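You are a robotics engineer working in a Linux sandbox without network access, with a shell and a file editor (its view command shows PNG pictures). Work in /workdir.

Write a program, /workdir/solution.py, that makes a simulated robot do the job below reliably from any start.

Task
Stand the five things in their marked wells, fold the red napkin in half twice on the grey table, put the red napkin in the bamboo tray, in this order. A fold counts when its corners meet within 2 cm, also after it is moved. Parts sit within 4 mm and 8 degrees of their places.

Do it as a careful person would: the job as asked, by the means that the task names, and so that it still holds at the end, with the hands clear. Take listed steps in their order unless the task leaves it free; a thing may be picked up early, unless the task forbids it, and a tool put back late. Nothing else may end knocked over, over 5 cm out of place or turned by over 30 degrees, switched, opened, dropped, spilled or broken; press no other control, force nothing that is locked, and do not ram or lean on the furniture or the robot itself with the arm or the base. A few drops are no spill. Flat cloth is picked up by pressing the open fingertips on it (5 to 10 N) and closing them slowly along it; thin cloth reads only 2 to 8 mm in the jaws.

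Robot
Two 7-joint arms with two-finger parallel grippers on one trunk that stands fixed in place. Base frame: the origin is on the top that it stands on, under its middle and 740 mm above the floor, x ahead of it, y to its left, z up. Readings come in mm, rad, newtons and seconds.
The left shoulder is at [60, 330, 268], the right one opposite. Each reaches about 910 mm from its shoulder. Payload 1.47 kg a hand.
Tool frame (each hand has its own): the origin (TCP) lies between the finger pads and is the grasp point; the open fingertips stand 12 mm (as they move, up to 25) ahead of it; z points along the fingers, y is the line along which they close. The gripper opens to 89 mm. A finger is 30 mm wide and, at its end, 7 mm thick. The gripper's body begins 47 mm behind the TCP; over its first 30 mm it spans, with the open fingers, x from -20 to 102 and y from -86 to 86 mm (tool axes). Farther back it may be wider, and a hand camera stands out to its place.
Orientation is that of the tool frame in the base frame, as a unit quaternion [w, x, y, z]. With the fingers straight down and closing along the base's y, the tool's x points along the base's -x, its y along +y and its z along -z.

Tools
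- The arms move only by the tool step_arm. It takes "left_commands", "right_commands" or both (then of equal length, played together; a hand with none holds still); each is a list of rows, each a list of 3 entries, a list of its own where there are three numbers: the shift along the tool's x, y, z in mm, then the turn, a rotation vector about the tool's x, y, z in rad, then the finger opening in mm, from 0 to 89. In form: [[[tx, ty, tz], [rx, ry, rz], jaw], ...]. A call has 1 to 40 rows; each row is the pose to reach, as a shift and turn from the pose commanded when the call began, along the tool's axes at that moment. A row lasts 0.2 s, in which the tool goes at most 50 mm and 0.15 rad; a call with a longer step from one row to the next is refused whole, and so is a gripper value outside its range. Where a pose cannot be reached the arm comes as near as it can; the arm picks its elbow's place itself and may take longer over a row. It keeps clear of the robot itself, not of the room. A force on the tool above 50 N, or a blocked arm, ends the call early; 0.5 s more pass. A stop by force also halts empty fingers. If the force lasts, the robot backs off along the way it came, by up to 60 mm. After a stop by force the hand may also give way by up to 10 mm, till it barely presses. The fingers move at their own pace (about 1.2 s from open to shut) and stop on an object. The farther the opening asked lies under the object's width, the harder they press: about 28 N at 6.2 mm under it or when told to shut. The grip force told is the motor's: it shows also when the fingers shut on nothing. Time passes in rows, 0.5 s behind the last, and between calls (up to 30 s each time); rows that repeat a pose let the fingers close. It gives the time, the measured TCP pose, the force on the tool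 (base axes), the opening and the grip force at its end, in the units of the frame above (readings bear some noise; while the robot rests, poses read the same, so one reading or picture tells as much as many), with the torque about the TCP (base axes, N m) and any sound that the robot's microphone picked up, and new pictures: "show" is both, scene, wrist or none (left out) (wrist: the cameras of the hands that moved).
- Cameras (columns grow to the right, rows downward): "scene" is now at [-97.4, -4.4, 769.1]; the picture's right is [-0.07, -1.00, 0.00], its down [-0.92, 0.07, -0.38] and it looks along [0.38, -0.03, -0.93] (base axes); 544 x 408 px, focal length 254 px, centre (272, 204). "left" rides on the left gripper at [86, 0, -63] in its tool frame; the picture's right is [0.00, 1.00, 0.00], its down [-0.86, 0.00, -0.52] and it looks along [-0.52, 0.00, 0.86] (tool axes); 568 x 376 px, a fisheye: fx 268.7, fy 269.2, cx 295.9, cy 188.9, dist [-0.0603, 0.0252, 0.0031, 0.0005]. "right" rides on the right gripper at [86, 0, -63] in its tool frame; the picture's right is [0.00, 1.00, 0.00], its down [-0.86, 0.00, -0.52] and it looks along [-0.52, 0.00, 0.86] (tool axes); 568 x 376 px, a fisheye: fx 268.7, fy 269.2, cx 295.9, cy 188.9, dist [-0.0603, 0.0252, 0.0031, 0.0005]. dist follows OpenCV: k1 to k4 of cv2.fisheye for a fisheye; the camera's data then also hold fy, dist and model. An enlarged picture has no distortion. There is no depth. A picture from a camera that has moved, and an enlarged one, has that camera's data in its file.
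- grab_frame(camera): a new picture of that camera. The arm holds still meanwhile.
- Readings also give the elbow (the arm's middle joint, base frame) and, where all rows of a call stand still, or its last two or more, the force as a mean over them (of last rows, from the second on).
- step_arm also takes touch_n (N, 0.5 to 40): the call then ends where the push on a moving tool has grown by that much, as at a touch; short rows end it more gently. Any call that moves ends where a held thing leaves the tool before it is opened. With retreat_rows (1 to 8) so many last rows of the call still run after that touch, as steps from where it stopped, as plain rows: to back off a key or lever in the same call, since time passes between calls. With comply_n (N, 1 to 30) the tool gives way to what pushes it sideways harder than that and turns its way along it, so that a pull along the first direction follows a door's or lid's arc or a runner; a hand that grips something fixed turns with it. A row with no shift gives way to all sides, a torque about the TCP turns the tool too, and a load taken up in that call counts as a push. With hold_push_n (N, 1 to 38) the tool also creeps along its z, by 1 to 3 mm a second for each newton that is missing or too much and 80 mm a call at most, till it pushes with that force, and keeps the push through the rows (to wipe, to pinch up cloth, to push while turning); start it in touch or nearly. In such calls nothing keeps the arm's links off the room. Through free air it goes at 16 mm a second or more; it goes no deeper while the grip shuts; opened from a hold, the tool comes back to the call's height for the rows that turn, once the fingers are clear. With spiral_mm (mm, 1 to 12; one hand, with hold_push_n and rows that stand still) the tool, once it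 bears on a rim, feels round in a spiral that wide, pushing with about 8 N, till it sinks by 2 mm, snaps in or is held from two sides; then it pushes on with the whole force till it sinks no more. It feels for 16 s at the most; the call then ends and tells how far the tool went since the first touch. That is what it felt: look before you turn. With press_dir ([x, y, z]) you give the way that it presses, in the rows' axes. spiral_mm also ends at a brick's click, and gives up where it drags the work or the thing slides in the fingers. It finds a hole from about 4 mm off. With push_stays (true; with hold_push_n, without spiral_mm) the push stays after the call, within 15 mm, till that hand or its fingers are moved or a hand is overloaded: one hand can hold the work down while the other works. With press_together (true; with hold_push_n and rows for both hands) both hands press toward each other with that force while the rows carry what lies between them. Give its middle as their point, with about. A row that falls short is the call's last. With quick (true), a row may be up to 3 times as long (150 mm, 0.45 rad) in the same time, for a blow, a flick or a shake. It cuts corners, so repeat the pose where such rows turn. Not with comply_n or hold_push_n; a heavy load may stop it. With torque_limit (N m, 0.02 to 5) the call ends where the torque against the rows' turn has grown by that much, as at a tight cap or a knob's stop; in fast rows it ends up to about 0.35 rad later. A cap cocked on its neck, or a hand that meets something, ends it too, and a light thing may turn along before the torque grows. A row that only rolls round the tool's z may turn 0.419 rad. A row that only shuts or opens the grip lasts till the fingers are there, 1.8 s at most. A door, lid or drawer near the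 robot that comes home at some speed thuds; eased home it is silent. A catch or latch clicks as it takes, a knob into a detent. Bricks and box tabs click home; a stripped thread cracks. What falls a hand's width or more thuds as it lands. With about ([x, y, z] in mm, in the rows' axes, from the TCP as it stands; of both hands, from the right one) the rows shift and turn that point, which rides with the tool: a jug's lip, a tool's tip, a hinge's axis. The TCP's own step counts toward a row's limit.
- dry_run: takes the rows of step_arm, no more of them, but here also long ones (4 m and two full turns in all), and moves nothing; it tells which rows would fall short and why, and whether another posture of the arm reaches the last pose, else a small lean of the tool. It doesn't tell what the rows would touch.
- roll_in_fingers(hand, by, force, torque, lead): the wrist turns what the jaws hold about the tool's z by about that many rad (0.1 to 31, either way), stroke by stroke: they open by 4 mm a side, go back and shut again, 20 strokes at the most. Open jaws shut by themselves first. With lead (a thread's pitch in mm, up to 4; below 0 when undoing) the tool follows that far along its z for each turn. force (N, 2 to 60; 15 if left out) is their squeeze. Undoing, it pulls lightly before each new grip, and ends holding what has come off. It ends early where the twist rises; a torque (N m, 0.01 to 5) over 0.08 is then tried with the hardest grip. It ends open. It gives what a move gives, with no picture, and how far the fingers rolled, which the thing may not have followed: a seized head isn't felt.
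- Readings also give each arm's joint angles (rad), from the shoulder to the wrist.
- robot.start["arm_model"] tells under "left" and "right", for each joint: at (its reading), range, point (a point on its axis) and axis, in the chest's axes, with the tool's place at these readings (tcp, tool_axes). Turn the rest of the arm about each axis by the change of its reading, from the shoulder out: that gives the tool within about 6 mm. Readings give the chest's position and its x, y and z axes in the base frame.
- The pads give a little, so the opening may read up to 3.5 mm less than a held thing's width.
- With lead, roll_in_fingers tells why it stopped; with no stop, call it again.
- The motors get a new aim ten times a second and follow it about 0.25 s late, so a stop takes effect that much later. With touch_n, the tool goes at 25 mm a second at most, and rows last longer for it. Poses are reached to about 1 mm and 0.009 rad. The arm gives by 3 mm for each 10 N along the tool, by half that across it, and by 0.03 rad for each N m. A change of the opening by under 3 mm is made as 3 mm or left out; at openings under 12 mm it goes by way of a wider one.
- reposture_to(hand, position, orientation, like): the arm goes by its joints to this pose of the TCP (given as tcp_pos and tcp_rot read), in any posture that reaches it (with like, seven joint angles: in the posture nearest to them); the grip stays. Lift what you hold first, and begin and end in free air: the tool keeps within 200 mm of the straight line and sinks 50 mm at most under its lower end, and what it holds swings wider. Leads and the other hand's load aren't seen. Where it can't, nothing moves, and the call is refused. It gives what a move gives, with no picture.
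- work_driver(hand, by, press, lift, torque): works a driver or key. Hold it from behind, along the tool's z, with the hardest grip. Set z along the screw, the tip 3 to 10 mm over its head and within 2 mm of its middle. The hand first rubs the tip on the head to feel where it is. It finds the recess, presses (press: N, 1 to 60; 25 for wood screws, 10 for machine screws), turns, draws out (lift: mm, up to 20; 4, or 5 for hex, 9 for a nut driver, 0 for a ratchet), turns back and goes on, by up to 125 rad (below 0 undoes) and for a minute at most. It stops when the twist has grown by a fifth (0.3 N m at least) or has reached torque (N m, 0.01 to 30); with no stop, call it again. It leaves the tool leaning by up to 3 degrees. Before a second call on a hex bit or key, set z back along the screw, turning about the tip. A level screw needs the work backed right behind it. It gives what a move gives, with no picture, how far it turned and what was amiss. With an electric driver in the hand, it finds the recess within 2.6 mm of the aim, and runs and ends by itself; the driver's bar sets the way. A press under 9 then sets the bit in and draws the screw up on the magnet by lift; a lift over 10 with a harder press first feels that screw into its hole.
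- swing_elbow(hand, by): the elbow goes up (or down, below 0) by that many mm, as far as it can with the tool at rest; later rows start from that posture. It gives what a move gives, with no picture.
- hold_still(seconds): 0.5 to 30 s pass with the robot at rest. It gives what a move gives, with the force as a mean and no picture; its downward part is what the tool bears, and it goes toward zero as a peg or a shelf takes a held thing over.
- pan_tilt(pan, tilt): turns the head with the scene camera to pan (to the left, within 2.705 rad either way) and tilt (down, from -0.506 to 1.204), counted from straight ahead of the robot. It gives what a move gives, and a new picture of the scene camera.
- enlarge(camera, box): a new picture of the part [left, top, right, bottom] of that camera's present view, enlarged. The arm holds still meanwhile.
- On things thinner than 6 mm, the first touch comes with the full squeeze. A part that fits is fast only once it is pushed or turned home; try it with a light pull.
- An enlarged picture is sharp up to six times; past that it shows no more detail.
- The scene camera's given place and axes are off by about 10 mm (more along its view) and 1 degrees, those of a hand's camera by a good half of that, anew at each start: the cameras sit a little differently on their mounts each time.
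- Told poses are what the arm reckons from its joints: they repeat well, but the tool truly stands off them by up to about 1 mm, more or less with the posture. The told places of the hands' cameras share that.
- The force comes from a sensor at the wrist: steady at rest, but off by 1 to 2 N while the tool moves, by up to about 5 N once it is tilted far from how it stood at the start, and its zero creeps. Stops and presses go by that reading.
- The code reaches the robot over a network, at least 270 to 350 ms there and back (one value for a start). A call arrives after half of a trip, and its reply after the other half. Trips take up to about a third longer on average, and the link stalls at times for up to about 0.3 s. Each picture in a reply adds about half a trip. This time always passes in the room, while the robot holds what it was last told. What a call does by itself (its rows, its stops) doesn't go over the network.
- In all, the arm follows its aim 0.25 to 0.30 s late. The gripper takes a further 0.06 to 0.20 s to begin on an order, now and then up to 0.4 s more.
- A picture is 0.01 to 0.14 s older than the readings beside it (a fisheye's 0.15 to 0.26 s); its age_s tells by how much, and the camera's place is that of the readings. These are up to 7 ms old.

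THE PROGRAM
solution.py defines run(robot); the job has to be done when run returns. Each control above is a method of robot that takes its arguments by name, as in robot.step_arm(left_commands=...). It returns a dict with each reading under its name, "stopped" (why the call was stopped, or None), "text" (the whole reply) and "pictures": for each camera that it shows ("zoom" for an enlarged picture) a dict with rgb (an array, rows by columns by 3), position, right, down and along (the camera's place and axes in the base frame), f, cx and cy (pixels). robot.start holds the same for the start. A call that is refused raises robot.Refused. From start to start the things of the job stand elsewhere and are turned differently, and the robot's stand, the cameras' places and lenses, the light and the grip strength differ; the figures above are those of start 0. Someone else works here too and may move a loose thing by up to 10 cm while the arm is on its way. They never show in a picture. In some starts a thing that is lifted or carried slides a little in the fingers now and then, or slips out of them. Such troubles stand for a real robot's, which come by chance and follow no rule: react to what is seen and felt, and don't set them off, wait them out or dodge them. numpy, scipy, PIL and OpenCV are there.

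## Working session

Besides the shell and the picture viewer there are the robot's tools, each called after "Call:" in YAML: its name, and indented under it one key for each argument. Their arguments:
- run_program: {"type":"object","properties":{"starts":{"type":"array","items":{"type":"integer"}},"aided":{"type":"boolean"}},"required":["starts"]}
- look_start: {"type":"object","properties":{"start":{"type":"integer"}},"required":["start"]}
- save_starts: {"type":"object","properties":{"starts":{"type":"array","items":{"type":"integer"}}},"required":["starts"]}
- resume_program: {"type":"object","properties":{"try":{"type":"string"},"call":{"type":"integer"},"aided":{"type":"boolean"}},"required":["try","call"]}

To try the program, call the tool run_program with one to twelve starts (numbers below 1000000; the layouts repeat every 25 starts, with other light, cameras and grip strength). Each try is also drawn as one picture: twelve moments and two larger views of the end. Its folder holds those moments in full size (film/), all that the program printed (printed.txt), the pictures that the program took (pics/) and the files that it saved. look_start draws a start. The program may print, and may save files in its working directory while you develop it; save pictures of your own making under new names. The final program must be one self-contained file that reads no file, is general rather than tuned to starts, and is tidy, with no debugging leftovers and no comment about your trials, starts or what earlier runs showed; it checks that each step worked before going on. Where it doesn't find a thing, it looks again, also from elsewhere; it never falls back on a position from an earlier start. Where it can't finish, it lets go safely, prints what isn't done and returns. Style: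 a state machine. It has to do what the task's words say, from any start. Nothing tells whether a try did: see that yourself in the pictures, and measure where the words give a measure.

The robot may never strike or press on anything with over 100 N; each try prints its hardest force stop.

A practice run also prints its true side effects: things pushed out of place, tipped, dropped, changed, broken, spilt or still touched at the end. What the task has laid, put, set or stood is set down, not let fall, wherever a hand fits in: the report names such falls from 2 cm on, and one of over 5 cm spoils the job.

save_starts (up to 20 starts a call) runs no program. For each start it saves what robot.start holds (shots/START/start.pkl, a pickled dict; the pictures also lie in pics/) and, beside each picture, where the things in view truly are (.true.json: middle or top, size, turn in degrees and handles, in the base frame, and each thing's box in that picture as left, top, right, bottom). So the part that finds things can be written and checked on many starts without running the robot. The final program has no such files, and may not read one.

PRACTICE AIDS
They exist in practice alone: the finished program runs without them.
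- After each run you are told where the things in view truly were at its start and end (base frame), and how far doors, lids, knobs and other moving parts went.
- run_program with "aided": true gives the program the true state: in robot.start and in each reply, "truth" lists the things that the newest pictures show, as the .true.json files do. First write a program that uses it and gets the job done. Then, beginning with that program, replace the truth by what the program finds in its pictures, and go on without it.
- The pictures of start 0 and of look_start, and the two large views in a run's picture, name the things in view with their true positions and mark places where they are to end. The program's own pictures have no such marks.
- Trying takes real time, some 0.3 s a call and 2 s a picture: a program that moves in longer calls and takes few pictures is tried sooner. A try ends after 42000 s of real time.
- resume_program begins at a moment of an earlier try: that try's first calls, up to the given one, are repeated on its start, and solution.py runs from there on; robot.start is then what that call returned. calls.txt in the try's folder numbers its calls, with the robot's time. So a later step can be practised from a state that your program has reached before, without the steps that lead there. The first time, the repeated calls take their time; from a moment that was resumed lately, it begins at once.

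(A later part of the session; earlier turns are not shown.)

View /workdir/pics/a.png

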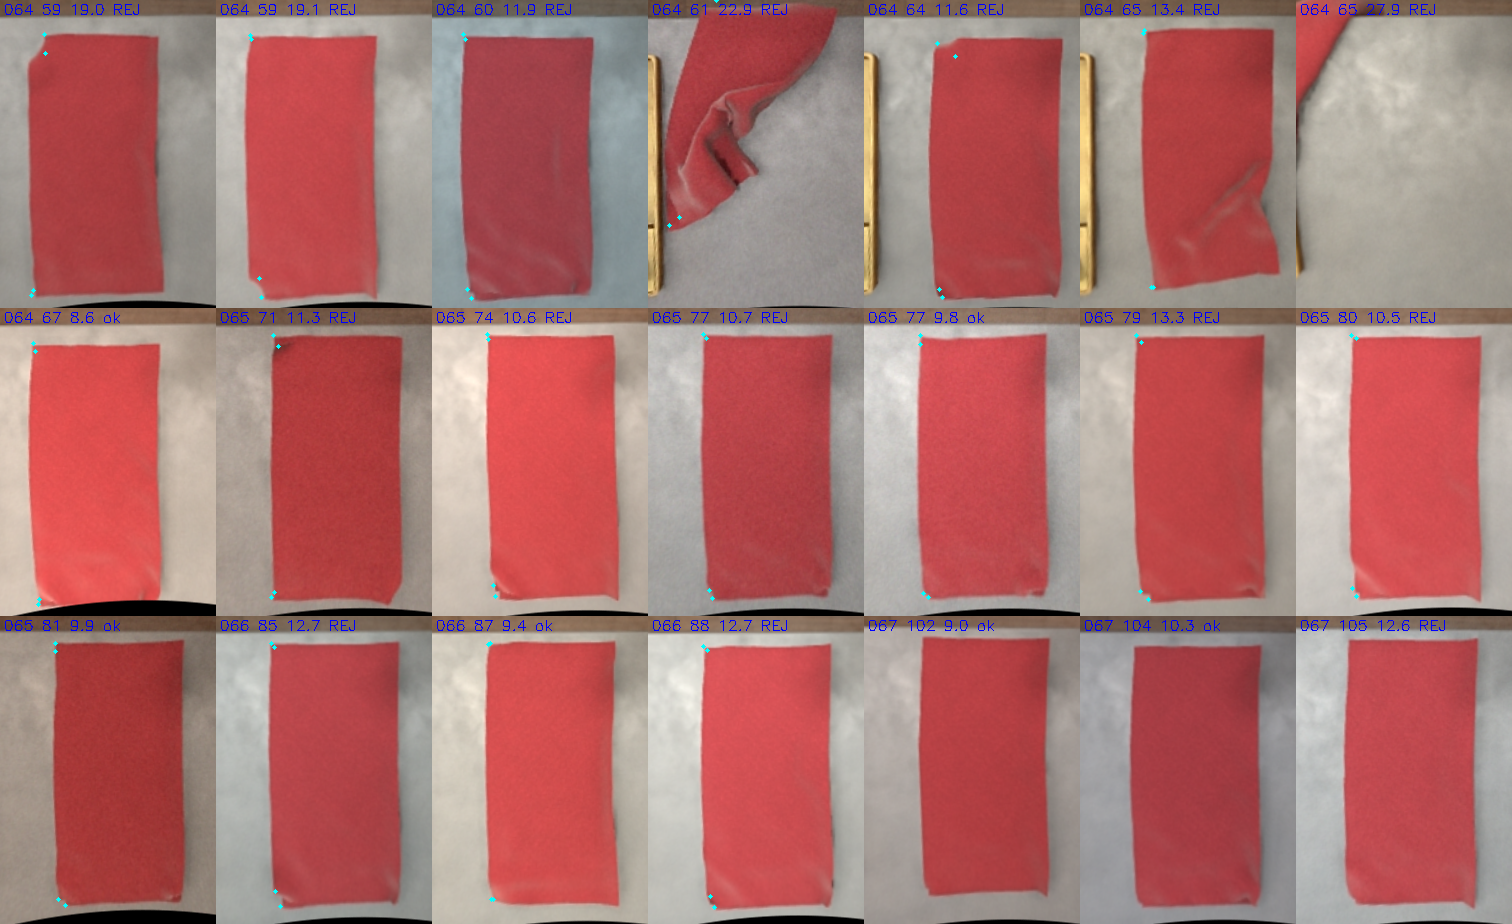

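```bash
cd /workdir; ls; wc -l src/*; cat src/f_job.py
```

```text
build.py
dev
pics
runs
shots
solution.py
src
src_v1
src_v2
src_v3
src_v4
src_v5
src_v6
src_v7
src_v8
src_v9
start0
tab.py
   425 src/a_motion.py
   227 src/b_vision.py
   222 src/c_things.py
   227 src/d_cloth.py
   402 src/e_hands.py
   657 src/f_job.py
  2160 total


# ---------------------------------------------------------------- the job

# Poses of the right hand from which its camera looks.
LOOKOUTS = (pose_of((323, -200), 315, PI, 0.3), pose_of((452, -80), 322, PI, 0.41),
            pose_of((323, 100), 315, PI, 0.3))
OVERVIEWS = (pose_of((510, -330), 250, 2.85, 0.92), pose_of((440, -540), 260, 2.05, 0.92),
             pose_of((450, -100), 260, -2.1, 0.92))
WELL_VIEWS = (((-50, -20), 130, -0.3, 0.0), ((-90, -60), 140, 1.7, 0.6), ((-10, -40), 170, 2.97, 0.54))

WELL_ORDER = (3, 4, 2, 1, 0)    # in which the fingers have room beside the filled wells
PARTLY_OPEN = 0.55 * SIDE ** 2  # the area that such a napkin covers
NEARLY_OPEN = 0.97 * SIDE ** 2
FLAT = 0.55                     # the trust in a corner that does not curl
FRONT_RIGHT = -PI / 4           # where the folded napkin's loose corners are to lie, seen from its middle
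MOST_TROUBLES = 14
MOST_HANDLINGS = 8
MOST_SPREADS = 14
MOST_SCOOPS = 2


class Job:
    """The state machine: each state is a method that returns the next one."""

    def __init__(self, robot):
        self.rig = Rig(robot)
        self.troubles = 0
        self.handlings = 0              # of fallen things
        self.tray = None                # x, y, turn
        self.wells = {}                 # label: number of its well
        self.waiting = list(KINDS)      # the things that are not in their wells yet
        self.places = {}                # kind: where it stands on the table
        self.in_doubt = False           # whether a thing may have fallen
        self.fallen = None              # kind, place, turn
        self.cloth = None               # places that the napkin covers meanwhile
        self.held = None                # the thing in the right hand
        self.grip = None                # the pose in which it was gripped
        self.upright = None             # its axis, in the tool frame
        self.front = None               # the x of the table's front edge
        self.areas = []                 # that the napkin covered before each spreading
        self.last_hold = np.zeros(2)    # where the hands last let go of the napkin
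        self.repeats = 0                # how often in a row they have held that side
        self.stroked = False            # whether it was last drawn over the table's edge
        self.ironed = False             # whether its corners have been pressed flat since it was laid out
        self.folds = 0
        self.loose = 0.0                # the way from the twice folded napkin's middle to its loose corners
        self.slides = 0
        self.scoops = 0                 # in a row that were let go again
        self.outline = None
        self.tips = []
        self.corners = None             # of the folded napkin
        self.stowed = False

    def run(self):
        state = self.locate_tray
        while state:
            try:
                state = state()
            except (Trouble, self.rig.robot.Refused) as trouble:
                print("Trouble:", trouble)
                self.troubles += 1
                state = self.recover if self.troubles <= MOST_TROUBLES + 2 else None
        self.report()

    def report(self):
        undone = [f"the {kind.name} is not in its well" for kind in self.waiting]
        undone += ["the napkin is not folded twice"] * (self.folds < 2)
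        undone += ["the napkin is not in the tray"] * (not self.stowed)
        print("Not done: " + "; ".join(undone) + "." if undone else "The job is done.")

    # ---- after trouble

    def recover(self):
        """Sets down what the hands hold, lifts them clear, and starts over from looking."""
        rig = self.rig
        if self.held and self.still_held():
            self.put_back()
        self.held, self.in_doubt = None, True
        if any(holds_cloth(rig, hand) for hand in HANDS):
            self.lay_down()
        for hand in HANDS:
            if rig.gap(hand) < 80:
                rig.set_jaws([hand], min(89.0, max(30.0, rig.gap(hand) + 14)))
        rig.play(rig.lines({hand: [hovering(rig.pose(hand))] for hand in HANDS}, 25))
        return self.locate_tray if self.troubles < MOST_TROUBLES else None

    def still_held(self):
        return abs(self.rig.gap("right") - 2 * self.held.radius + 1) < 4.5

    def put_back(self):
        """Stands the held thing where it was taken from or, if there is no way there, where the hand is."""
        rig, pose = self.rig, self.rig.pose("right")
        way = carry_poses(self.held, self.grip, self.well_of(self.held), pose[3])
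        by_the_middle = [way[1]] if pose[1] > way[1][1] else []
        try:
            rig.move({"right": [raised(pose, max(0.0, way[0][2] - pose[2]))]}, 30)
            for stop in (*by_the_middle, way[0]):
                rig.travel("right", raised(stop, 40))
            rig.move({"right": [raised(self.grip, 30)]}, 30)
        except Trouble as trouble:
            print("Trouble:", trouble)
        pose = rig.pose("right")
        rig.feel({"right": [raised(pose, self.grip[2] - 8 - pose[2])]}, 3, 3)

    def lay_down(self):
        """Lowers cloth that still hangs in the fingers onto the free part of the table."""
        rig = self.rig
        stage = stage_of(rig, [hand for hand in HANDS if holds_cloth(rig, hand)])
        for hand in set(HANDS) - set(stage):
            rig.play(rig.lines({hand: [raised(rig.pose(hand), 60)]}))
            rig.park_left() if hand == "left" else rig.travel(hand, ASIDE)
        shift = (STRIP_X, self.free_limit() - 170) - middle_of(stage)
        high = {hand: eased_pose(hand, pose[:2], max(pose[2], 330), pose[3]) for hand, pose in stage.items()}
        over, low = [{hand: eased_pose(hand, pose[:2] + shift + (0, on), z, pose[3]) for hand, pose in stage.items()}
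                     for on, z in ((-60, 330), (90, 80))]
        rig.play(rig.lines(goals_of(high, over, low), 35))
        rig.feel(goals_of(lifted(stage_of(rig, stage), -62)), 5, 5)

    # ---- the tray

    def sight_tray(self):
        """Finds the tray roughly; a closer measure of it is kept unless it has moved."""
        self.rig.park_left()
        for pose in (*LOOKOUTS[::-1], *OVERVIEWS):
            self.rig.travel("right", pose, 89)
            tray = find_tray(self.rig.look("right"))
            if tray is not None:
                if self.tray is None or length((tray - self.tray) * (1, 1, 150)) > 14:
                    self.tray = tray
                return
        raise Trouble("the tray does not show")

    def locate_tray(self):
        self.sight_tray()
        return self.measure_wells if self.waiting else self.feel_table_edge

    def measure_wells(self):
        """Sees the empty wells from three sides, which also tells how the hand's camera sits."""
        rig, sightings, fix = self.rig, [], self.rig.fix["right"]
        empty = [self.wells[kind.label] for kind in self.waiting] if self.wells else list(range(5))
        for offset, z, heading, pitch in WELL_VIEWS:
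            pose = pose_of(on_tray(self.tray, offset), z, heading + self.tray[2], pitch)
            rig.travel("right", hovering(pose) if len(empty) < 5 else pose, 89)
            wells, reach = on_tray(self.tray, WELLS), 14 if sightings or self.wells else 35
            around = corners_of(wells.min(0) - reach - 25, wells.max(0) + reach + 25)
            view = rig.look("right", at_height(around, WELL_TOP))
            found = find_wells(view, self.tray, empty, reach)
            if len(found) >= (1 if self.wells else 3):
                sighting = view, list(found), view.project(at_height(list(found.values()), WELL_TOP))
                *fit, miss = calibrate([*sightings, sighting], self.tray, fix, bool(self.wells))
                if miss < 3:
                    sightings.append(sighting)
                    self.tray, rig.fix["right"] = fit
        if len(sightings) < 3 and not self.wells:
            rig.fix["right"] = fix
            raise Trouble("the wells do not show in their row")
        self.wells = self.wells or read_labels(view, self.tray)
        self.waiting.sort(key=lambda kind: WELL_ORDER.index(self.wells[kind.label]))
        return self.survey_things

    def well_of(self, kind):
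        return on_tray(self.tray, WELLS[self.wells[kind.label]])

    # ---- the five things

    def survey_things(self):
        """Finds the things that are still to be placed. In doubt it looks farther, and for fallen ones too."""
        self.fallen = None
        views, plan = [], Plan((-56, -560), (540, self.tray[1] + 125 if self.in_doubt else 60), 2.0)
        free = np.all([length(plan.places - post) > radius for post, radius in (
            ((0, 0), 120), (self.rig.arms["left"].foot, 145), (self.rig.arms["right"].foot, 75),
            *[(self.well_of(kind), 38) for kind in KINDS if kind not in self.waiting])], axis=0)
        for pose in OVERVIEWS + LOOKOUTS * self.in_doubt:
            self.rig.travel("right", pose, 89)
            views.append(self.rig.look("right"))
        self.places = find_things(views, self.waiting, plan, free & (plan.places[..., 0] > 40))
        missing = [kind for kind in self.waiting if kind not in self.places]
        if not self.in_doubt:
            self.in_doubt = bool(missing)
            return self.survey_things if missing else self.pick
        lying = {kind: find_fallen(views, kind, plan, free, np.radians(np.arange(0, 180, 12)))
                 for kind in missing or self.waiting[:1]}
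        kind = max(lying, key=lambda kind: lying[kind][0])
        if lying[kind][0] > LEAST_LYING_SCORE + 0.07 * (not missing):
            self.places.pop(kind, None)
            self.fallen, self.cloth = (kind, *lying[kind][1:]), CLOTH_PLAN.places[red_patches(views[-2], 10.0) > 0]
            return self.stand_up
        if not self.places:
            raise Trouble(f"the {kind.name} does not show")
        return self.pick

    def floor_at(self, place):
        if beyond_tray(self.tray, place) > 0:
            return 0.0
        return TRAY_FLOOR if turned(place - self.tray[:2], -self.tray[2])[0] > TRAY_OPEN[0, 0] else WELL_TOP

    def footing(self, kind):
        """The height at which a thing stands; that may be in a well."""
        sunk = (length(on_tray(self.tray, WELLS) - self.places[kind]) < 12) & (WELL_RADII > kind.radius - 1)
        return TRAY_FLOOR if sunk.any() else self.floor_at(self.places[kind])

    def obstacles(self):
        """The things that stand on the table or in their wells, as (kind, place, floor)."""
        return ([(kind, place, 0.0) for kind, place in self.places.items()]
                + [(kind, self.well_of(kind), TRAY_FLOOR) for kind in KINDS if kind not in self.waiting])

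    def has_room(self, kind, pose):
        """Whether the right hand can come down to the pose, open for the kind."""
        arm = self.rig.arms["right"]
        if clearance(pose, kind.opening, self.obstacles()) < 4 or arm.foot_room(pose, kind.opening) < FOOT_ROOM:
            return False
        postures = [arm.posture(stop) for stop in (pose, hovering(pose))]
        return all(joints is not None and room_between(arm.balls(joints), MAST_BALLS) > 0 for joints in postures)

    def free_spots(self, kind):
        """Places on the bare table, each with a heading for the hand, the roomiest first."""
        rated = []
        for spot in Plan((200, -380), (441, self.free_limit() - 40), 40.0).places.reshape(-1, 2):
            room = min([length(self.cloth - spot).min(initial=200) - 30]
                       + [length(place - spot) - other.radius - 40 for other, place, _ in self.obstacles()])
            for heading in np.arange(12) * PI / 6 if room > 8 else ():
                hand = clearance(stood_up(kind, spot, heading), 89, self.obstacles())
                rated.append((min(room, hand, 45) - 0.05 * length(spot - (360, -300)), spot, heading))
        return [(spot, heading) for _, spot, heading in sorted(rated, key=lambda entry: -entry[0])]

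    def grip_for_fallen(self):
        """Looks at the fallen thing's ends. Returns a grip, and whether that is the one to stand it up by."""
        rig, (kind, place, turn) = self.rig, self.fallen
        floor, ways = self.floor_at(place), []
        for pitch, heading in product((FALLEN_PITCH, 0.1, 0.5, 0.85), (turn, turn + PI)):
            grip = fallen_grip(kind, place, floor, heading, pitch)
            if not self.has_room(kind, grip) or ways and pitch != FALLEN_PITCH:
                continue
            try:
                rig.travel("right", hovering(grip), kind.opening)
                rig.move({"right": [raised(grip, 85)]})
            except Trouble:
                continue
            view = rig.look("right")
            rig.move({"right": [hovering(grip)]})
            plan = Plan(place - 70, place + 71, 2.0)
            near = np.all(np.abs(turned(plan.places - place, -heading)) < (22, 12), axis=-1)
            score, *closer = find_fallen([view], kind, plan, near, heading + np.radians(np.arange(-20, 21, 5)), floor)
            seen, heading = closer if score > LEAST_LYING_SCORE else (place, heading)
            seen = seen - 0.7 * turned(seen - place, -heading)[0] * unit(heading)
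            marks = end_marks(view, kind, seen, floor, heading) if pitch == FALLEN_PITCH else 0.0
            ways.append((marks, fallen_grip(kind, seen, floor, heading, pitch)))
        if not ways:
            raise Trouble(f"there is no way to grip the fallen {kind.name}")
        marks, grip = max(ways, key=lambda way: way[0])
        return grip, len(ways) == 2 or marks > LEAST_MARKS

    def way_to_free_spot(self, kind, grip, standing):
        """Poses that take a fallen thing to where it stands, or lies with both its ends in reach."""
        rig = self.rig
        for spot, heading in self.free_spots(kind):
            heading = grip[3] + wrap(heading - grip[3])
            goal = stood_up(kind, spot, heading) if standing else fallen_grip(kind, spot, 0.0, heading, grip[4])
            later = [] if standing else [fallen_grip(kind, spot, 0.0, heading + turn) for turn in (0, PI)]
            way = [hovering(grip), hovering(goal), raised(goal, 16)]
            if all(self.has_room(kind, pose) for pose in (goal, *later)) and rig.can_follow("right", way):
                return way
        raise Trouble(f"there is no room for the fallen {kind.name}")

    def stand_up(self):
        """Stands the fallen thing on a free spot; if its top is out of reach, first lays it there.
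        Where there is no room for that, another thing is taken to its well first."""
        rig, kind = self.rig, self.fallen[0]
        try:
            grip, standing = self.grip_for_fallen()
            rig.travel("right", hovering(grip), kind.opening)
< truncated lines 299-394 >
... [raised(goal, -4)]}, 2.5, 3)
            if not self.still_held():
                raise Trouble(f"the {kind.name} has left the fingers")
            lacking = rig.measured("right")[0][2] - seat[2]
            if lacking < kind.slack:
                rig.set_jaws(["right"], 2 * kind.radius + 12)
                rig.move({"right": [shifted(above, offset)]}, 25)
                return self.check_seat
            if lacking > depth + kind.slack:
                raise Trouble(f"the {kind.name} has slid in the fingers")
            clear = lacking + depth + 3
            way = raised(goal, clear)
        raise Trouble(f"the {kind.name} does not go into its well")

    def check_seat(self):
        """Looks for the thing's top over its well, from farther back if it does not show."""
        rig, kind, self.held = self.rig, self.held, None
        pose = rig.pose("right")
        for back, up in ((0, 0), (40, 20), (20, 70)):
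            rig.travel("right", raised(shifted(pose, -back * unit(pose[3])), up), 89 if back else None)
            top = trace_top(rig.look("right"), kind, self.well_of(kind), TRAY_FLOOR, 5.0)
            if top is not None and length(top - self.well_of(kind)) < 5:
                self.waiting, self.in_doubt = [other for other in self.waiting if other.name != kind.name], False
                return self.survey_things if self.waiting else self.feel_table_edge
        raise Trouble(f"the {kind.name} does not show in its well")

    # ---- the napkin

    def free_limit(self):
        """The y up to which the table is free for the napkin."""
        return min(100.0, on_tray(self.tray, corners_of(-TRAY_SIZE / 2, TRAY_SIZE / 2))[:, 1].min() - 35)

    def feel_table_edge(self):
        """Finds the table's front edge with the side of the shut fingers."""
        rig, y = self.rig, self.free_limit() - 300
        for x in () if self.front else (540, 590, 640):
            below = tip_pose((x, y), -10, 0.0)
            rig.travel("right", hovering(below), 0)
            rig.move({"right": [raised(below, 45)]})
            if not rig.feel({"right": [below]}, 5, 3) and rig.feel({"right": [shifted(below, (-110, 0))]}, 4, 2):
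                self.front = rig.measured("right")[0][0] - 15
            rig.move({"right": [shifted(raised(rig.pose("right"), 6), (6, 0)), hovering(rig.pose("right"))]})
            if self.front:
                break
        if not self.front:
            raise Trouble("the table's front edge is not to be felt")
        return self.survey_napkin

    def seated(self):
        """Balls round the things in their wells."""
        return np.c_[at_height(on_tray(self.tray, WELLS), 52), WELL_RADII + 10]

    def safe_ways(self, plans):
        """The ways to carry out the plans that keep the hands off the tray and what stands in it."""
        rim = evenly(on_tray(self.tray, corners_of(*TRAY_OPEN)), 5.0)
        return roomiest(self.rig, [plan for plan in plans if all(
            pose[0] + 12 + 16 * abs(np.sin(pose[3])) < self.front and length(rim - pose[:2]).min() > 42
            for pose in plan.pinches.values())], self.seated())

    def napkin_outlines(self, poses, count, z=1.0):
        """The napkin's outline from that many of the poses."""
        self.rig.park_left()
        outlines = []
        for pose in (*poses, *OVERVIEWS):
            self.rig.travel("right", pose, 89)
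            outline = napkin_outline(self.rig.look("right"), z)
            outlines += [] if outline is None else [outline]
            if len(outlines) == count:
                return outlines
        raise Trouble("the napkin does not show")

    def survey_napkin(self):
        """Checks whether the napkin lies open, unless it has been folded."""
        if self.folds:
            return self.survey_folds
        first, self.outline, last = self.napkin_outlines(LOOKOUTS, 3)
        self.tips = tips_of(self.outline, (first, last))
        slack = max(0, sum(area > NEARLY_OPEN for area in self.areas) - 2)
        if not self.ironed and lies_open(self.outline, self.tips, self.stroked, slack + 6):
            return self.iron
        return self.fold_once if lies_open(self.outline, self.tips, self.stroked, slack) else self.spread

    def survey_folds(self):
        """Checks the folds that were made, and whether the napkin lies ready to be taken by its faces."""
        self.outline, = self.napkin_outlines(LOOKOUTS[1:], 1, 2.0 * self.folds)
        self.corners = folded_corners(self.outline, self.folds, self.front)
        if self.corners is None:
            self.folds = 0
            return self.survey_napkin
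        if self.folds == 2:
            self.loose += min((wrap(angle_of(corner - self.corners.mean(0)) - self.loose)
                               for corner in self.corners), key=abs)
            if abs(self.loose - FRONT_RIGHT) > 0.45:
                return self.turn_round
        if length(self.corners[:2] - self.jutting_side()).max() > 4 + self.slides:
            return self.slide_out
        self.slides = 0
        return self.fold_again if self.folds == 1 else self.stow

    def reach_for(self, plans):
        """Brings the hands over the pinches of the first plan that the robot can carry out."""
        for plan in islice(plans, 10):
            if take_up_position(self.rig, plan.stages(), PINCH_OPENING):
                self.check_unmoved(next(reversed(plan.pinches)))
                return plan
        return None

    def check_unmoved(self, hand):
        flat = self.folds or area_of(self.outline) > NEARLY_OPEN
        if has_moved(self.rig.look(hand), self.outline, 25 if flat else 55):
            raise Trouble("the napkin is not where it was seen")

    def times_held(self, plan):
        return self.repeats * (length(middle_of(plan.pinches) - self.last_hold) < 70)

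    def ways_to_spread(self):
        """By a smooth side, over the table's edge if it can be; or else by what seems an edge; where
        that has not helped for a while, with one hand. A side that was just held would keep its flaws."""
        outline, table = self.outline, (self.front, self.free_limit())
        plans = [(doubt + 18 * (not plan.strokes) + 25 * self.times_held(plan) * (self.stroked >= plan.strokes), plan)
                 for doubt, *pair in smooth_sides(outline, self.tips)
                 for plan in side_spreadings(*pair, *table) if self.times_held(plan) < 2]
        for _, plan in sorted(plans, key=lambda entry: entry[0]):
            yield from self.safe_ways([plan])[:2]
        if len(self.areas) % 4 or max(self.areas[-2:]) > PARTLY_OPEN:
            for insets, held in (((55, 80), 0), ((55, 105), 1)):
                for pair, inset in product(likely_edges(outline, self.tips)[:7], insets):
                    for plan in rough_spreadings(outline, *pair, inset, *table):
                        if self.times_held(plan) <= held and (self.areas[-1] > PARTLY_OPEN or not plan.strokes):
                            yield from self.safe_ways([plan])[:1]
        for tip in sorted(self.tips, key=lambda tip: -tip.trust):
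            yield from self.safe_ways(draggings(corner_pinch(tip, 1), table[1]))[:1]
        yield from self.safe_ways(draggings(over_cloth(outline.mean(0), PI / 2), table[1]))

    def spread(self):
        """Hangs the napkin from an edge, pulls it taut and lays it out on the table."""
        rig = self.rig
        self.areas.append(area_of(self.outline))
        if len(self.areas) > MOST_SPREADS:
            return None
        plan = self.reach_for(self.ways_to_spread())
        if plan is None:
            raise Trouble("there is no way to take hold of the napkin")
        self.stroked = False
        take_hold(rig, plan)
        carry_cloth(rig, plan.lifting(), 45)
        rig.feel(goals_of(plan.laying(plan.widest)[0]), 4, 2.5)
        taut = length(span_of(below(stage_of(rig, plan.pinches))))
        carry_cloth(rig, plan.laying(taut - 5), 35)
        self.repeats, self.last_hold = self.times_held(plan) + 1, middle_of(stage_of(rig, plan.pinches))
        smooth_out(rig, plan.pinches)
        lift_off(rig, plan.pinches)
        self.stroked, self.ironed = plan.strokes, False
        return self.survey_napkin

    def iron(self):
        """Presses those corners of the open napkin flat that seem to curl up."""
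        rig, corners = self.rig, square_of(self.outline)[0]
        for corner in corners:
            ways = [way for way in ironings(corner, corners.mean(0))
                    if trust_at(corner, self.tips) < FLAT and rig.room_along(goals_of(*way), self.seated()) > 0]
            way = next((way for way in ways if take_up_position(rig, way, 0)), None)
            if way:
                self.check_unmoved("right")
                rig.move(goals_of(way[1]), 35)
                rig.feel(goals_of(*way[2:]), 5, 6)
                work_on_cloth(rig, *[stage_of(rig, ["right"])] * 2, (0, 0), 5)
                lift_off(rig, ["right"])
        self.ironed = True
        return self.survey_napkin

    def fold_once(self):
        """Lifts the napkin by its middle line and lays it down doubled, along x."""
        rig = self.rig
        plan = self.reach_for(way for ends in middle_lines(self.outline, self.tips)
                              for way in self.safe_ways(halvings(ends, self.free_limit()))[:2])
        if plan is None:
            return self.spread
        self.stroked = False
        take_hold(rig, plan)
        carry_cloth(rig, plan.lifting(), 25)
        carry_cloth(rig, plan.laying(plan.widest), 25)
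        self.repeats, self.last_hold = 2, middle_of(stage_of(rig, HANDS))
        rig.set_jaws(HANDS, 26)
        self.folds = 1
        lift_off(rig, HANDS, (0, -26))
        return self.survey_napkin

    def jutting_side(self):
        """Where the folded napkin's front side has to lie to be taken by its faces."""
        side, x = self.corners[:2], self.front + OVERHANG
        middle, half = np.clip(side[:, 1].mean(), -45, self.free_limit() - 90), length(side[1] - side[0]) / 2
        return np.array([[x, middle - half], [x, middle + half]])

    def slide_out(self):
        """Presses on the folded napkin and slides it until its end juts over the table's front edge."""
        rig, side, goal = self.rig, self.corners[:2], self.jutting_side()
        self.slides += 1
        inward = SIDE / self.folds - 50 if (side - goal)[:, 0].mean() > 0 else goal[0, 0] - self.front + 24
        start, end = pressing_stage(side, inward), pressing_stage(goal, inward)
        if not take_up_position(rig, [lifted(start, 125), start, end], 30):
            self.folds = 0
            raise Trouble("there is no way to slide the napkin")
        self.check_unmoved("right")
        rig.move(goals_of(lifted(start, 25), start), 35)
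        work_on_cloth(rig, start, end, (30, 30), 4)
        lift_off(rig, HANDS)
        return self.survey_napkin

    def take_jutting_end(self, loose):
        """Returns where the fingertips hold the napkin's front end; loose is the hand at its loose corners.

        Where a hand misses layers, or that one has too many, as of a corner that is turned in,
        they let go again and None is returned.
        """
        rig = self.rig
        places = {hand: np.array([self.front + 5, y]) for hand, (_, y) in side_places(self.corners[:2]).items()}
        if not take_up_position(rig, scooping(places), EDGE_OPENING):
            raise Trouble("the hands cannot reach under the napkin")
        self.check_unmoved("right")
        scoop_up(rig, places)
        excess = {hand: rig.gap(hand) - LAYER * 2 ** self.folds for hand in HANDS}
        if min(excess.values()) > -0.7 * self.folds and (excess[loose] < self.folds or self.scoops >= MOST_SCOOPS):
            self.scoops = 0
            return places
        let_go(rig, places, SCOOP_HEIGHT, SCOOP_LEAN)
        self.scoops += 1
        if self.scoops > MOST_SCOOPS:
            raise Trouble("the napkin's layers are not in the fingers")
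        return None

    def fold_again(self):
        """Turns the jutting end over, so that its loose corners come onto those of the other end.

        What the fingers have drawn in while they shut shows in how far the other end has followed.
        If its layers do not lie right in the fingers, the first fold is made anew.
        """
        rig, places = self.rig, side_places(self.corners[:1:-1])
        head, tail = [edges_at(self.outline, corner) for corner in self.corners[1:3]]
        head[0] = max(head[0], tail[0] + SIDE + 1)
        start = self.take_jutting_end("left")
        if start is None:
            self.folds = 0
            return self.survey_napkin
        end = moved(places, *(tail - places["left"] + (head - start["left"]) * (1, -1) + (5, 0)))
        carry_cloth(rig, turning_over(start, moved(end, 16))[:3], 25)
        outline = napkin_outline(rig.look("right"), 2.0)
        drawn = np.zeros(2) if outline is None else edges_at(outline, tail + (8, 0)) - tail
        end = moved(end, 2 * drawn[0], drawn[1])
        carry_cloth(rig, turning_over(start, end)[3:], 25)
        let_go(rig, end, 16, -0.2)
        self.folds, self.loose = 2, FRONT_RIGHT + PI
        return self.survey_napkin

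    def turn_round(self):
        """Presses on the twice folded napkin and turns it until its loose corners lie in front."""
        rig, middle, lack = self.rig, self.corners.mean(0), self.loose - FRONT_RIGHT
        turn = 1.1 * lack + 0.25 * np.sign(lack)    # the cloth lags behind the fingertips
        heading = angle_of(middle - rig.arms["right"].foot) + turn / 2
        start, *way, end = [{"right": over_cloth(middle, heading - share * turn)} for share in (0, 0.4, 0.75, 1)]
        if not take_up_position(rig, [lifted(start, 125), start, *way], EDGE_OPENING):
            raise Trouble("there is no way to turn the napkin")
        self.check_unmoved("right")
        rig.move(goals_of(lifted(start, 25), start), 35)
        work_on_cloth(rig, start, end, (EDGE_OPENING, EDGE_OPENING), 5)
        self.loose = FRONT_RIGHT + 0.06 * lack
        lift_off(rig, start)
        return self.survey_napkin

    def stow(self):
        """Takes the folded napkin by its loose corners and lays it in the tray."""
        rig = self.rig
        self.sight_tray()
        start = self.take_jutting_end("right")
        if start is None:
            return self.survey_napkin
        x = 116 - (self.corners[:2, 0].mean() - self.front)
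        end = side_places(on_tray(self.tray, np.array([[x, -103], [x, 63]])))
        carry_cloth(rig, stowing(start, end), 28)
        let_go(rig, end, TRAY_FLOOR + 15, 0.4)
        return self.check_tray

    def check_tray(self):
        outline, = self.napkin_outlines(LOOKOUTS[::-1], 1, TRAY_FLOOR + 4)
        self.stowed = beyond_tray(self.tray, outline).max() < 5 and folded_corners(outline, 2, self.front) is not None
        return None if self.stowed else self.survey_napkin


def run(robot):
    Job(robot).run()
```

```bash
cd /workdir; cat src/d_cloth.py
```

```text
# ---------------------------------------------------------------- the napkin

CLOTH_PLAN = Plan((20, -520), (560, 480), 1.0)
OUTLINE_STEP = 2.0
SIDE = 332.0            # of the open napkin
LAYER = 1.0             # what the jaws read for each layer of it


def redness_of(view):
    """Above zero where a pixel has the napkin's colour; yellow and brown stay below."""
    shades = shades_of(view)
    return shades[..., 1] + np.minimum(shades[..., 2], 0.1)


def evenly(loop, step):
    """A closed line, drawn anew with points about step apart."""
    loop = np.vstack([loop, loop[:1]])
    run = np.r_[0, np.cumsum(length(np.diff(loop, axis=0)))]
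    stops = np.linspace(0, run[-1], int(run[-1] / step), endpoint=False)
    return np.stack([np.interp(stops, run, loop[:, k]) for k in (0, 1)], -1)


def area_of(loop):
    """The area within a closed line; below zero if it runs clockwise."""
    return cv2.contourArea(np.asarray(loop, np.float32), True)


def red_patches(view, z):
    """1 for each cell of the plan that shows the napkin's colour at that height."""
    red = CLOTH_PLAN.draw(view, redness_of(view) * view.open_part(), z)
    level = np.clip(0.45 * cv2.dilate(red, np.ones((7, 7))), 0.17, 0.6)
    return cv2.morphologyEx((red > level).astype(np.uint8), cv2.MORPH_CLOSE, np.ones((3, 3)))


def has_moved(view, outline, height):
    """Whether the napkin, at most that high, shows well beyond the outline that it had."""
    outside = np.ones(CLOTH_PLAN.places.shape[:2], np.uint8)
    cv2.fillPoly(outside, [CLOTH_PLAN.pixel_of(outline).round().astype(np.int32)], 0)
    distance, places = cv2.distanceTransform(outside, cv2.DIST_L2, 3), CLOTH_PLAN.places
    rays = [places + (view.place[:2] - places) * z / view.place[2] for z in np.linspace(0, height, 4)]
    beyond = np.min([cv2.remap(distance, CLOTH_PLAN.pixel_of(ray).astype(np.float32), None, 1) for ray in rays], 0)
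    return np.sum(red_patches(view, 0.0) & (beyond > 8) & (beyond < 60)) > 600


def napkin_outline(view, z=1.0):
    """The outline of the largest red patch at that height, anticlockwise, or None."""
    loops = cv2.findContours(red_patches(view, z), cv2.RETR_EXTERNAL, cv2.CHAIN_APPROX_NONE)[0]
    loop = max(loops, key=cv2.contourArea, default=None)
    if loop is None or cv2.contourArea(loop) < 8000:
        return None
    loop = evenly(CLOTH_PLAN.place_of(loop[:, 0]), OUTLINE_STEP)
    return loop if area_of(loop) > 0 else loop[::-1]


def fit_line(points):
    """A point on the best line, its direction from the first point on, and the points' scatter."""
    middle = points.mean(0)
    way = np.linalg.svd(points - middle, full_matrices=False)[2][0]
    way = way * np.sign(way @ (points[-1] - points[0]))
    return middle, way, float(np.std((points - middle) @ [-way[1], way[0]]))


def crossing(one, other):
    """Where two lines meet, each given as a point and a direction."""
    along = np.linalg.lstsq(np.array([one[1], -other[1]]).T, other[0] - one[0], rcond=None)[0]
    return one[0] + along[0] * one[1]


def distances(points, loop):
    return length(points[:, None] - loop).min(1)


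@dataclass
class Tip:
    """A place where the outline juts out. trust is 1 for a flat, square corner of the cloth."""
    place: np.ndarray
    edges: dict     # the ways in which the outline runs on (1) and back (-1) from it
    trust: float
    index: int      # in the outline


def bends_of(outline, span):
    """How far the outline turns to the left at each point, between chords of that many steps."""
    before, after = outline - np.roll(outline, span, 0), np.roll(outline, -span, 0) - outline
    return wrap(np.arctan2(after[:, 1], after[:, 0]) - np.arctan2(before[:, 1], before[:, 0]))


def tips_of(outline, others):
    """The outline's tips. The outlines from other views part from it where the cloth is raised."""
    bend, tips = bends_of(outline, 10), []
    while len(tips) < 8 and bend.max() > 0.3:
        best = bend.argmax()
        near = np.roll(outline, 20 - best, 0)[:41]
        bend[np.arange(best - 20, best + 21) % len(bend)] = 0
        arrival, departure = fit_line(near[:17]), fit_line(near[-17:])
        skew = wrap(angle_of(departure[1]) - angle_of(arrival[1])) - PI / 2
        bluntness = distances(crossing(arrival, departure)[None], near)[0]
        parallax = min(distances(near[10:31], other).mean() for other in others)
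        doubts = np.array([skew / 0.3, bluntness / 5, max(arrival[2], departure[2]) / 1.2, parallax / 1.6])
        place = crossing(arrival, departure) if bluntness < 6 else near[20]
        edges = {1: angle_of(departure[1]), -1: angle_of(-arrival[1])}
        tips.append(Tip(place, edges, 1 / (1 + doubts @ doubts / 2), best))
    return tips


def stretch(outline, first, second):
    """The part of the outline from one tip on to another."""
    return np.roll(outline, -first.index, 0)[:(second.index - first.index) % len(outline)]


def likely_edges(outline, tips):
    """Pairs of tips, in their order on the outline; those most like the ends of one edge come first:
    sure tips, a side's length apart, with no notch between them."""
    def likeness(pair):
        bends = stretch(bends_of(outline, 6), *pair)
        misfit, notches = len(bends) * OUTLINE_STEP - SIDE, np.maximum(-bends[10:-10], 0).sum() / 6
        return (np.sqrt(pair[0].trust * pair[1].trust) * (0.05 + 1 / (1 + (misfit / 30) ** 2))
                / (1 + (notches / 0.6) ** 2))

    pairs = [pair for pair in permutations(tips, 2) if 170 < length(pair[0].place - pair[1].place) < SIDE + 15]
    return sorted(pairs, key=likeness, reverse=True)


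def smooth_sides(outline, tips):
    """Pairs of tips between which a whole side of the napkin lies straight, with the next sides
    running off square. Each comes with a measure of the doubt that both are flat corners."""
    sides = []
    for first, second in permutations(tips, 2):
        run = second.place - first.place
        lack = SIDE - length(run)
        if abs(lack) < 16 and len(stretch(outline, first, second)) * OUTLINE_STEP < 1.2 * SIDE:
            inward = turned(run, PI / 2) / 4
            bends = (first.place + inward, first.place, second.place, second.place + inward)
            stray = distances(np.vstack([np.linspace(a, b, 12) for a, b in zip(bends, bends[1:])]), outline).max()
            if stray + abs(lack) / 2 < 24:
                sides.append((stray + max(lack, -lack / 2) + 40 * (1 - min(first.trust, second.trust)), first, second))
    return sides


def square_of(outline):
    """The four corners, anticlockwise, of the four-sided figure that best fits the outline,
    and how far the outline strays from it."""
    box = cv2.boxPoints(cv2.minAreaRect(outline.astype(np.float32))).astype(float)
    corners = box if area_of(box) > 0 else box[::-1]
    for _ in range(2):
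        ends = [length(outline - corner).argmin() for corner in corners]
        sides = [np.roll(outline, -a, 0)[:(b - a) % len(outline)] for a, b in zip(ends, np.roll(ends, -1))]
        if min(len(side) for side in sides) < 25:
            return corners, np.inf
        lines = [fit_line(side[3:-3]) for side in sides]
        corners = np.array([crossing(lines[i - 1], lines[i]) for i in range(4)])
    frame = evenly(corners, OUTLINE_STEP)
    return corners, max(distances(outline, frame).max(), distances(frame, outline).max())


def blemish(outline, corner, neighbours):
    """How far the outline stays off a corner, or waves along the sides next to it."""
    near = outline[length(outline - corner) < 60] - corner
    worst = length(near).min(initial=60)
    for neighbour in neighbours:
        along, across = turned(near, -angle_of(neighbour - corner)).T
        beside = across[along > np.maximum(np.abs(across), 8)]
        worst = max(worst, np.ptp(beside) if len(beside) else np.inf)
    return worst


def trust_at(corner, tips):
    return min(tips, key=lambda tip: length(tip.place - corner)).trust if tips else 0.0


def lies_open(outline, tips, stroked, slack):
    """Whether the outline is the whole napkin's, with no corner turned in.

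    Front corners that were stroked over the table's edge hide no fold, though they may curl up a little.
    """
    corners, stray = square_of(outline)
    sides = length(corners - np.roll(corners, 1, 0))
    flaws = [stray - 13, np.abs(sides - SIDE).max() - 11]
    for i, corner in enumerate(corners):
        spot = blemish(outline, corner, corners[[i - 1, i - 3]]) - 8.7
        front = stroked and corner[0] > corners[:, 0].mean()
        flaws += [spot - 4] if front else [spot, 50 * (0.285 - trust_at(corner, tips))]
    return max(flaws) < slack


def middle_lines(outline, tips):
    """The ends of the lines that halve the napkin, measured off from sides that lie smooth; the surest first."""
    half, found = int(SIDE / 2 / OUTLINE_STEP), []
    for _, first, second in smooth_sides(outline, tips):
        sides = (np.roll(outline[::-1], first.index, 0)[:half + 15], np.roll(outline, -second.index, 0)[:half + 15])
        lines = [fit_line(points[3:-3]) for points in (stretch(outline, first, second), *sides)]
        flaws = np.array([(length(second.place - first.place) - SIDE) / 12,
                          *[line[2] / 3 for line in lines], *[lines[0][1] @ line[1] / 0.12 for line in lines[1:]],
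                          *[0.25 / tip.trust for tip in (first, second)]])
        ends = [side[np.abs(length(side - tip.place) - SIDE / 2).argmin()]
                for side, tip in zip(sides, (first, second))]
        if np.abs(flaws).max() < 1:
            found.append((flaws @ flaws, np.array(ends)))
    return [ends for _, ends in sorted(found, key=lambda entry: entry[0])]


def folded_corners(outline, folds, front):
    """The outline's corners if it has the shape that so many folds give, or None.

    The first two are the right and the left end of the short side that lies farthest ahead.
    They are measured off from the far side, for the near one may droop over the table's edge.
    """
    corners, stray = square_of(outline)
    sides = length(corners - np.roll(corners, -1, 0))
    corners = np.roll(corners, -max(range(4), key=lambda i: (corners[i] + corners[i - 3])[0] * (sides[i] < 250)), 0)
    runs, drooping = corners[:2] - corners[:1:-1], corners[:2, 0] > front - 5
    lacks = SIDE / folds + 1 - length(runs)
    widths = length(corners[::2] - corners[1::2]) - SIDE / 2 - 2
    if stray > 9 + 1.5 * folds + 7 * drooping.any() or np.abs(widths).max() > 14 \
            or np.any(np.abs(lacks) > 14 + 40 * drooping):
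        return None
    corners[:2] += runs * (lacks / length(runs))[:, None]
    return corners


def edges_at(outline, corner):
    """The x and the y at which the outline's two edges run close by a corner; its own where one does not show."""
    near, far = np.abs(outline - corner).T, np.abs(outline - corner).T[::-1]
    parts = [line[mask] for line, mask in zip(outline.T, (near < 22) & (far > near + 6) & (far < 45))]
    return np.array([np.median(part) if len(part) > 3 else own for part, own in zip(parts, corner)])
```

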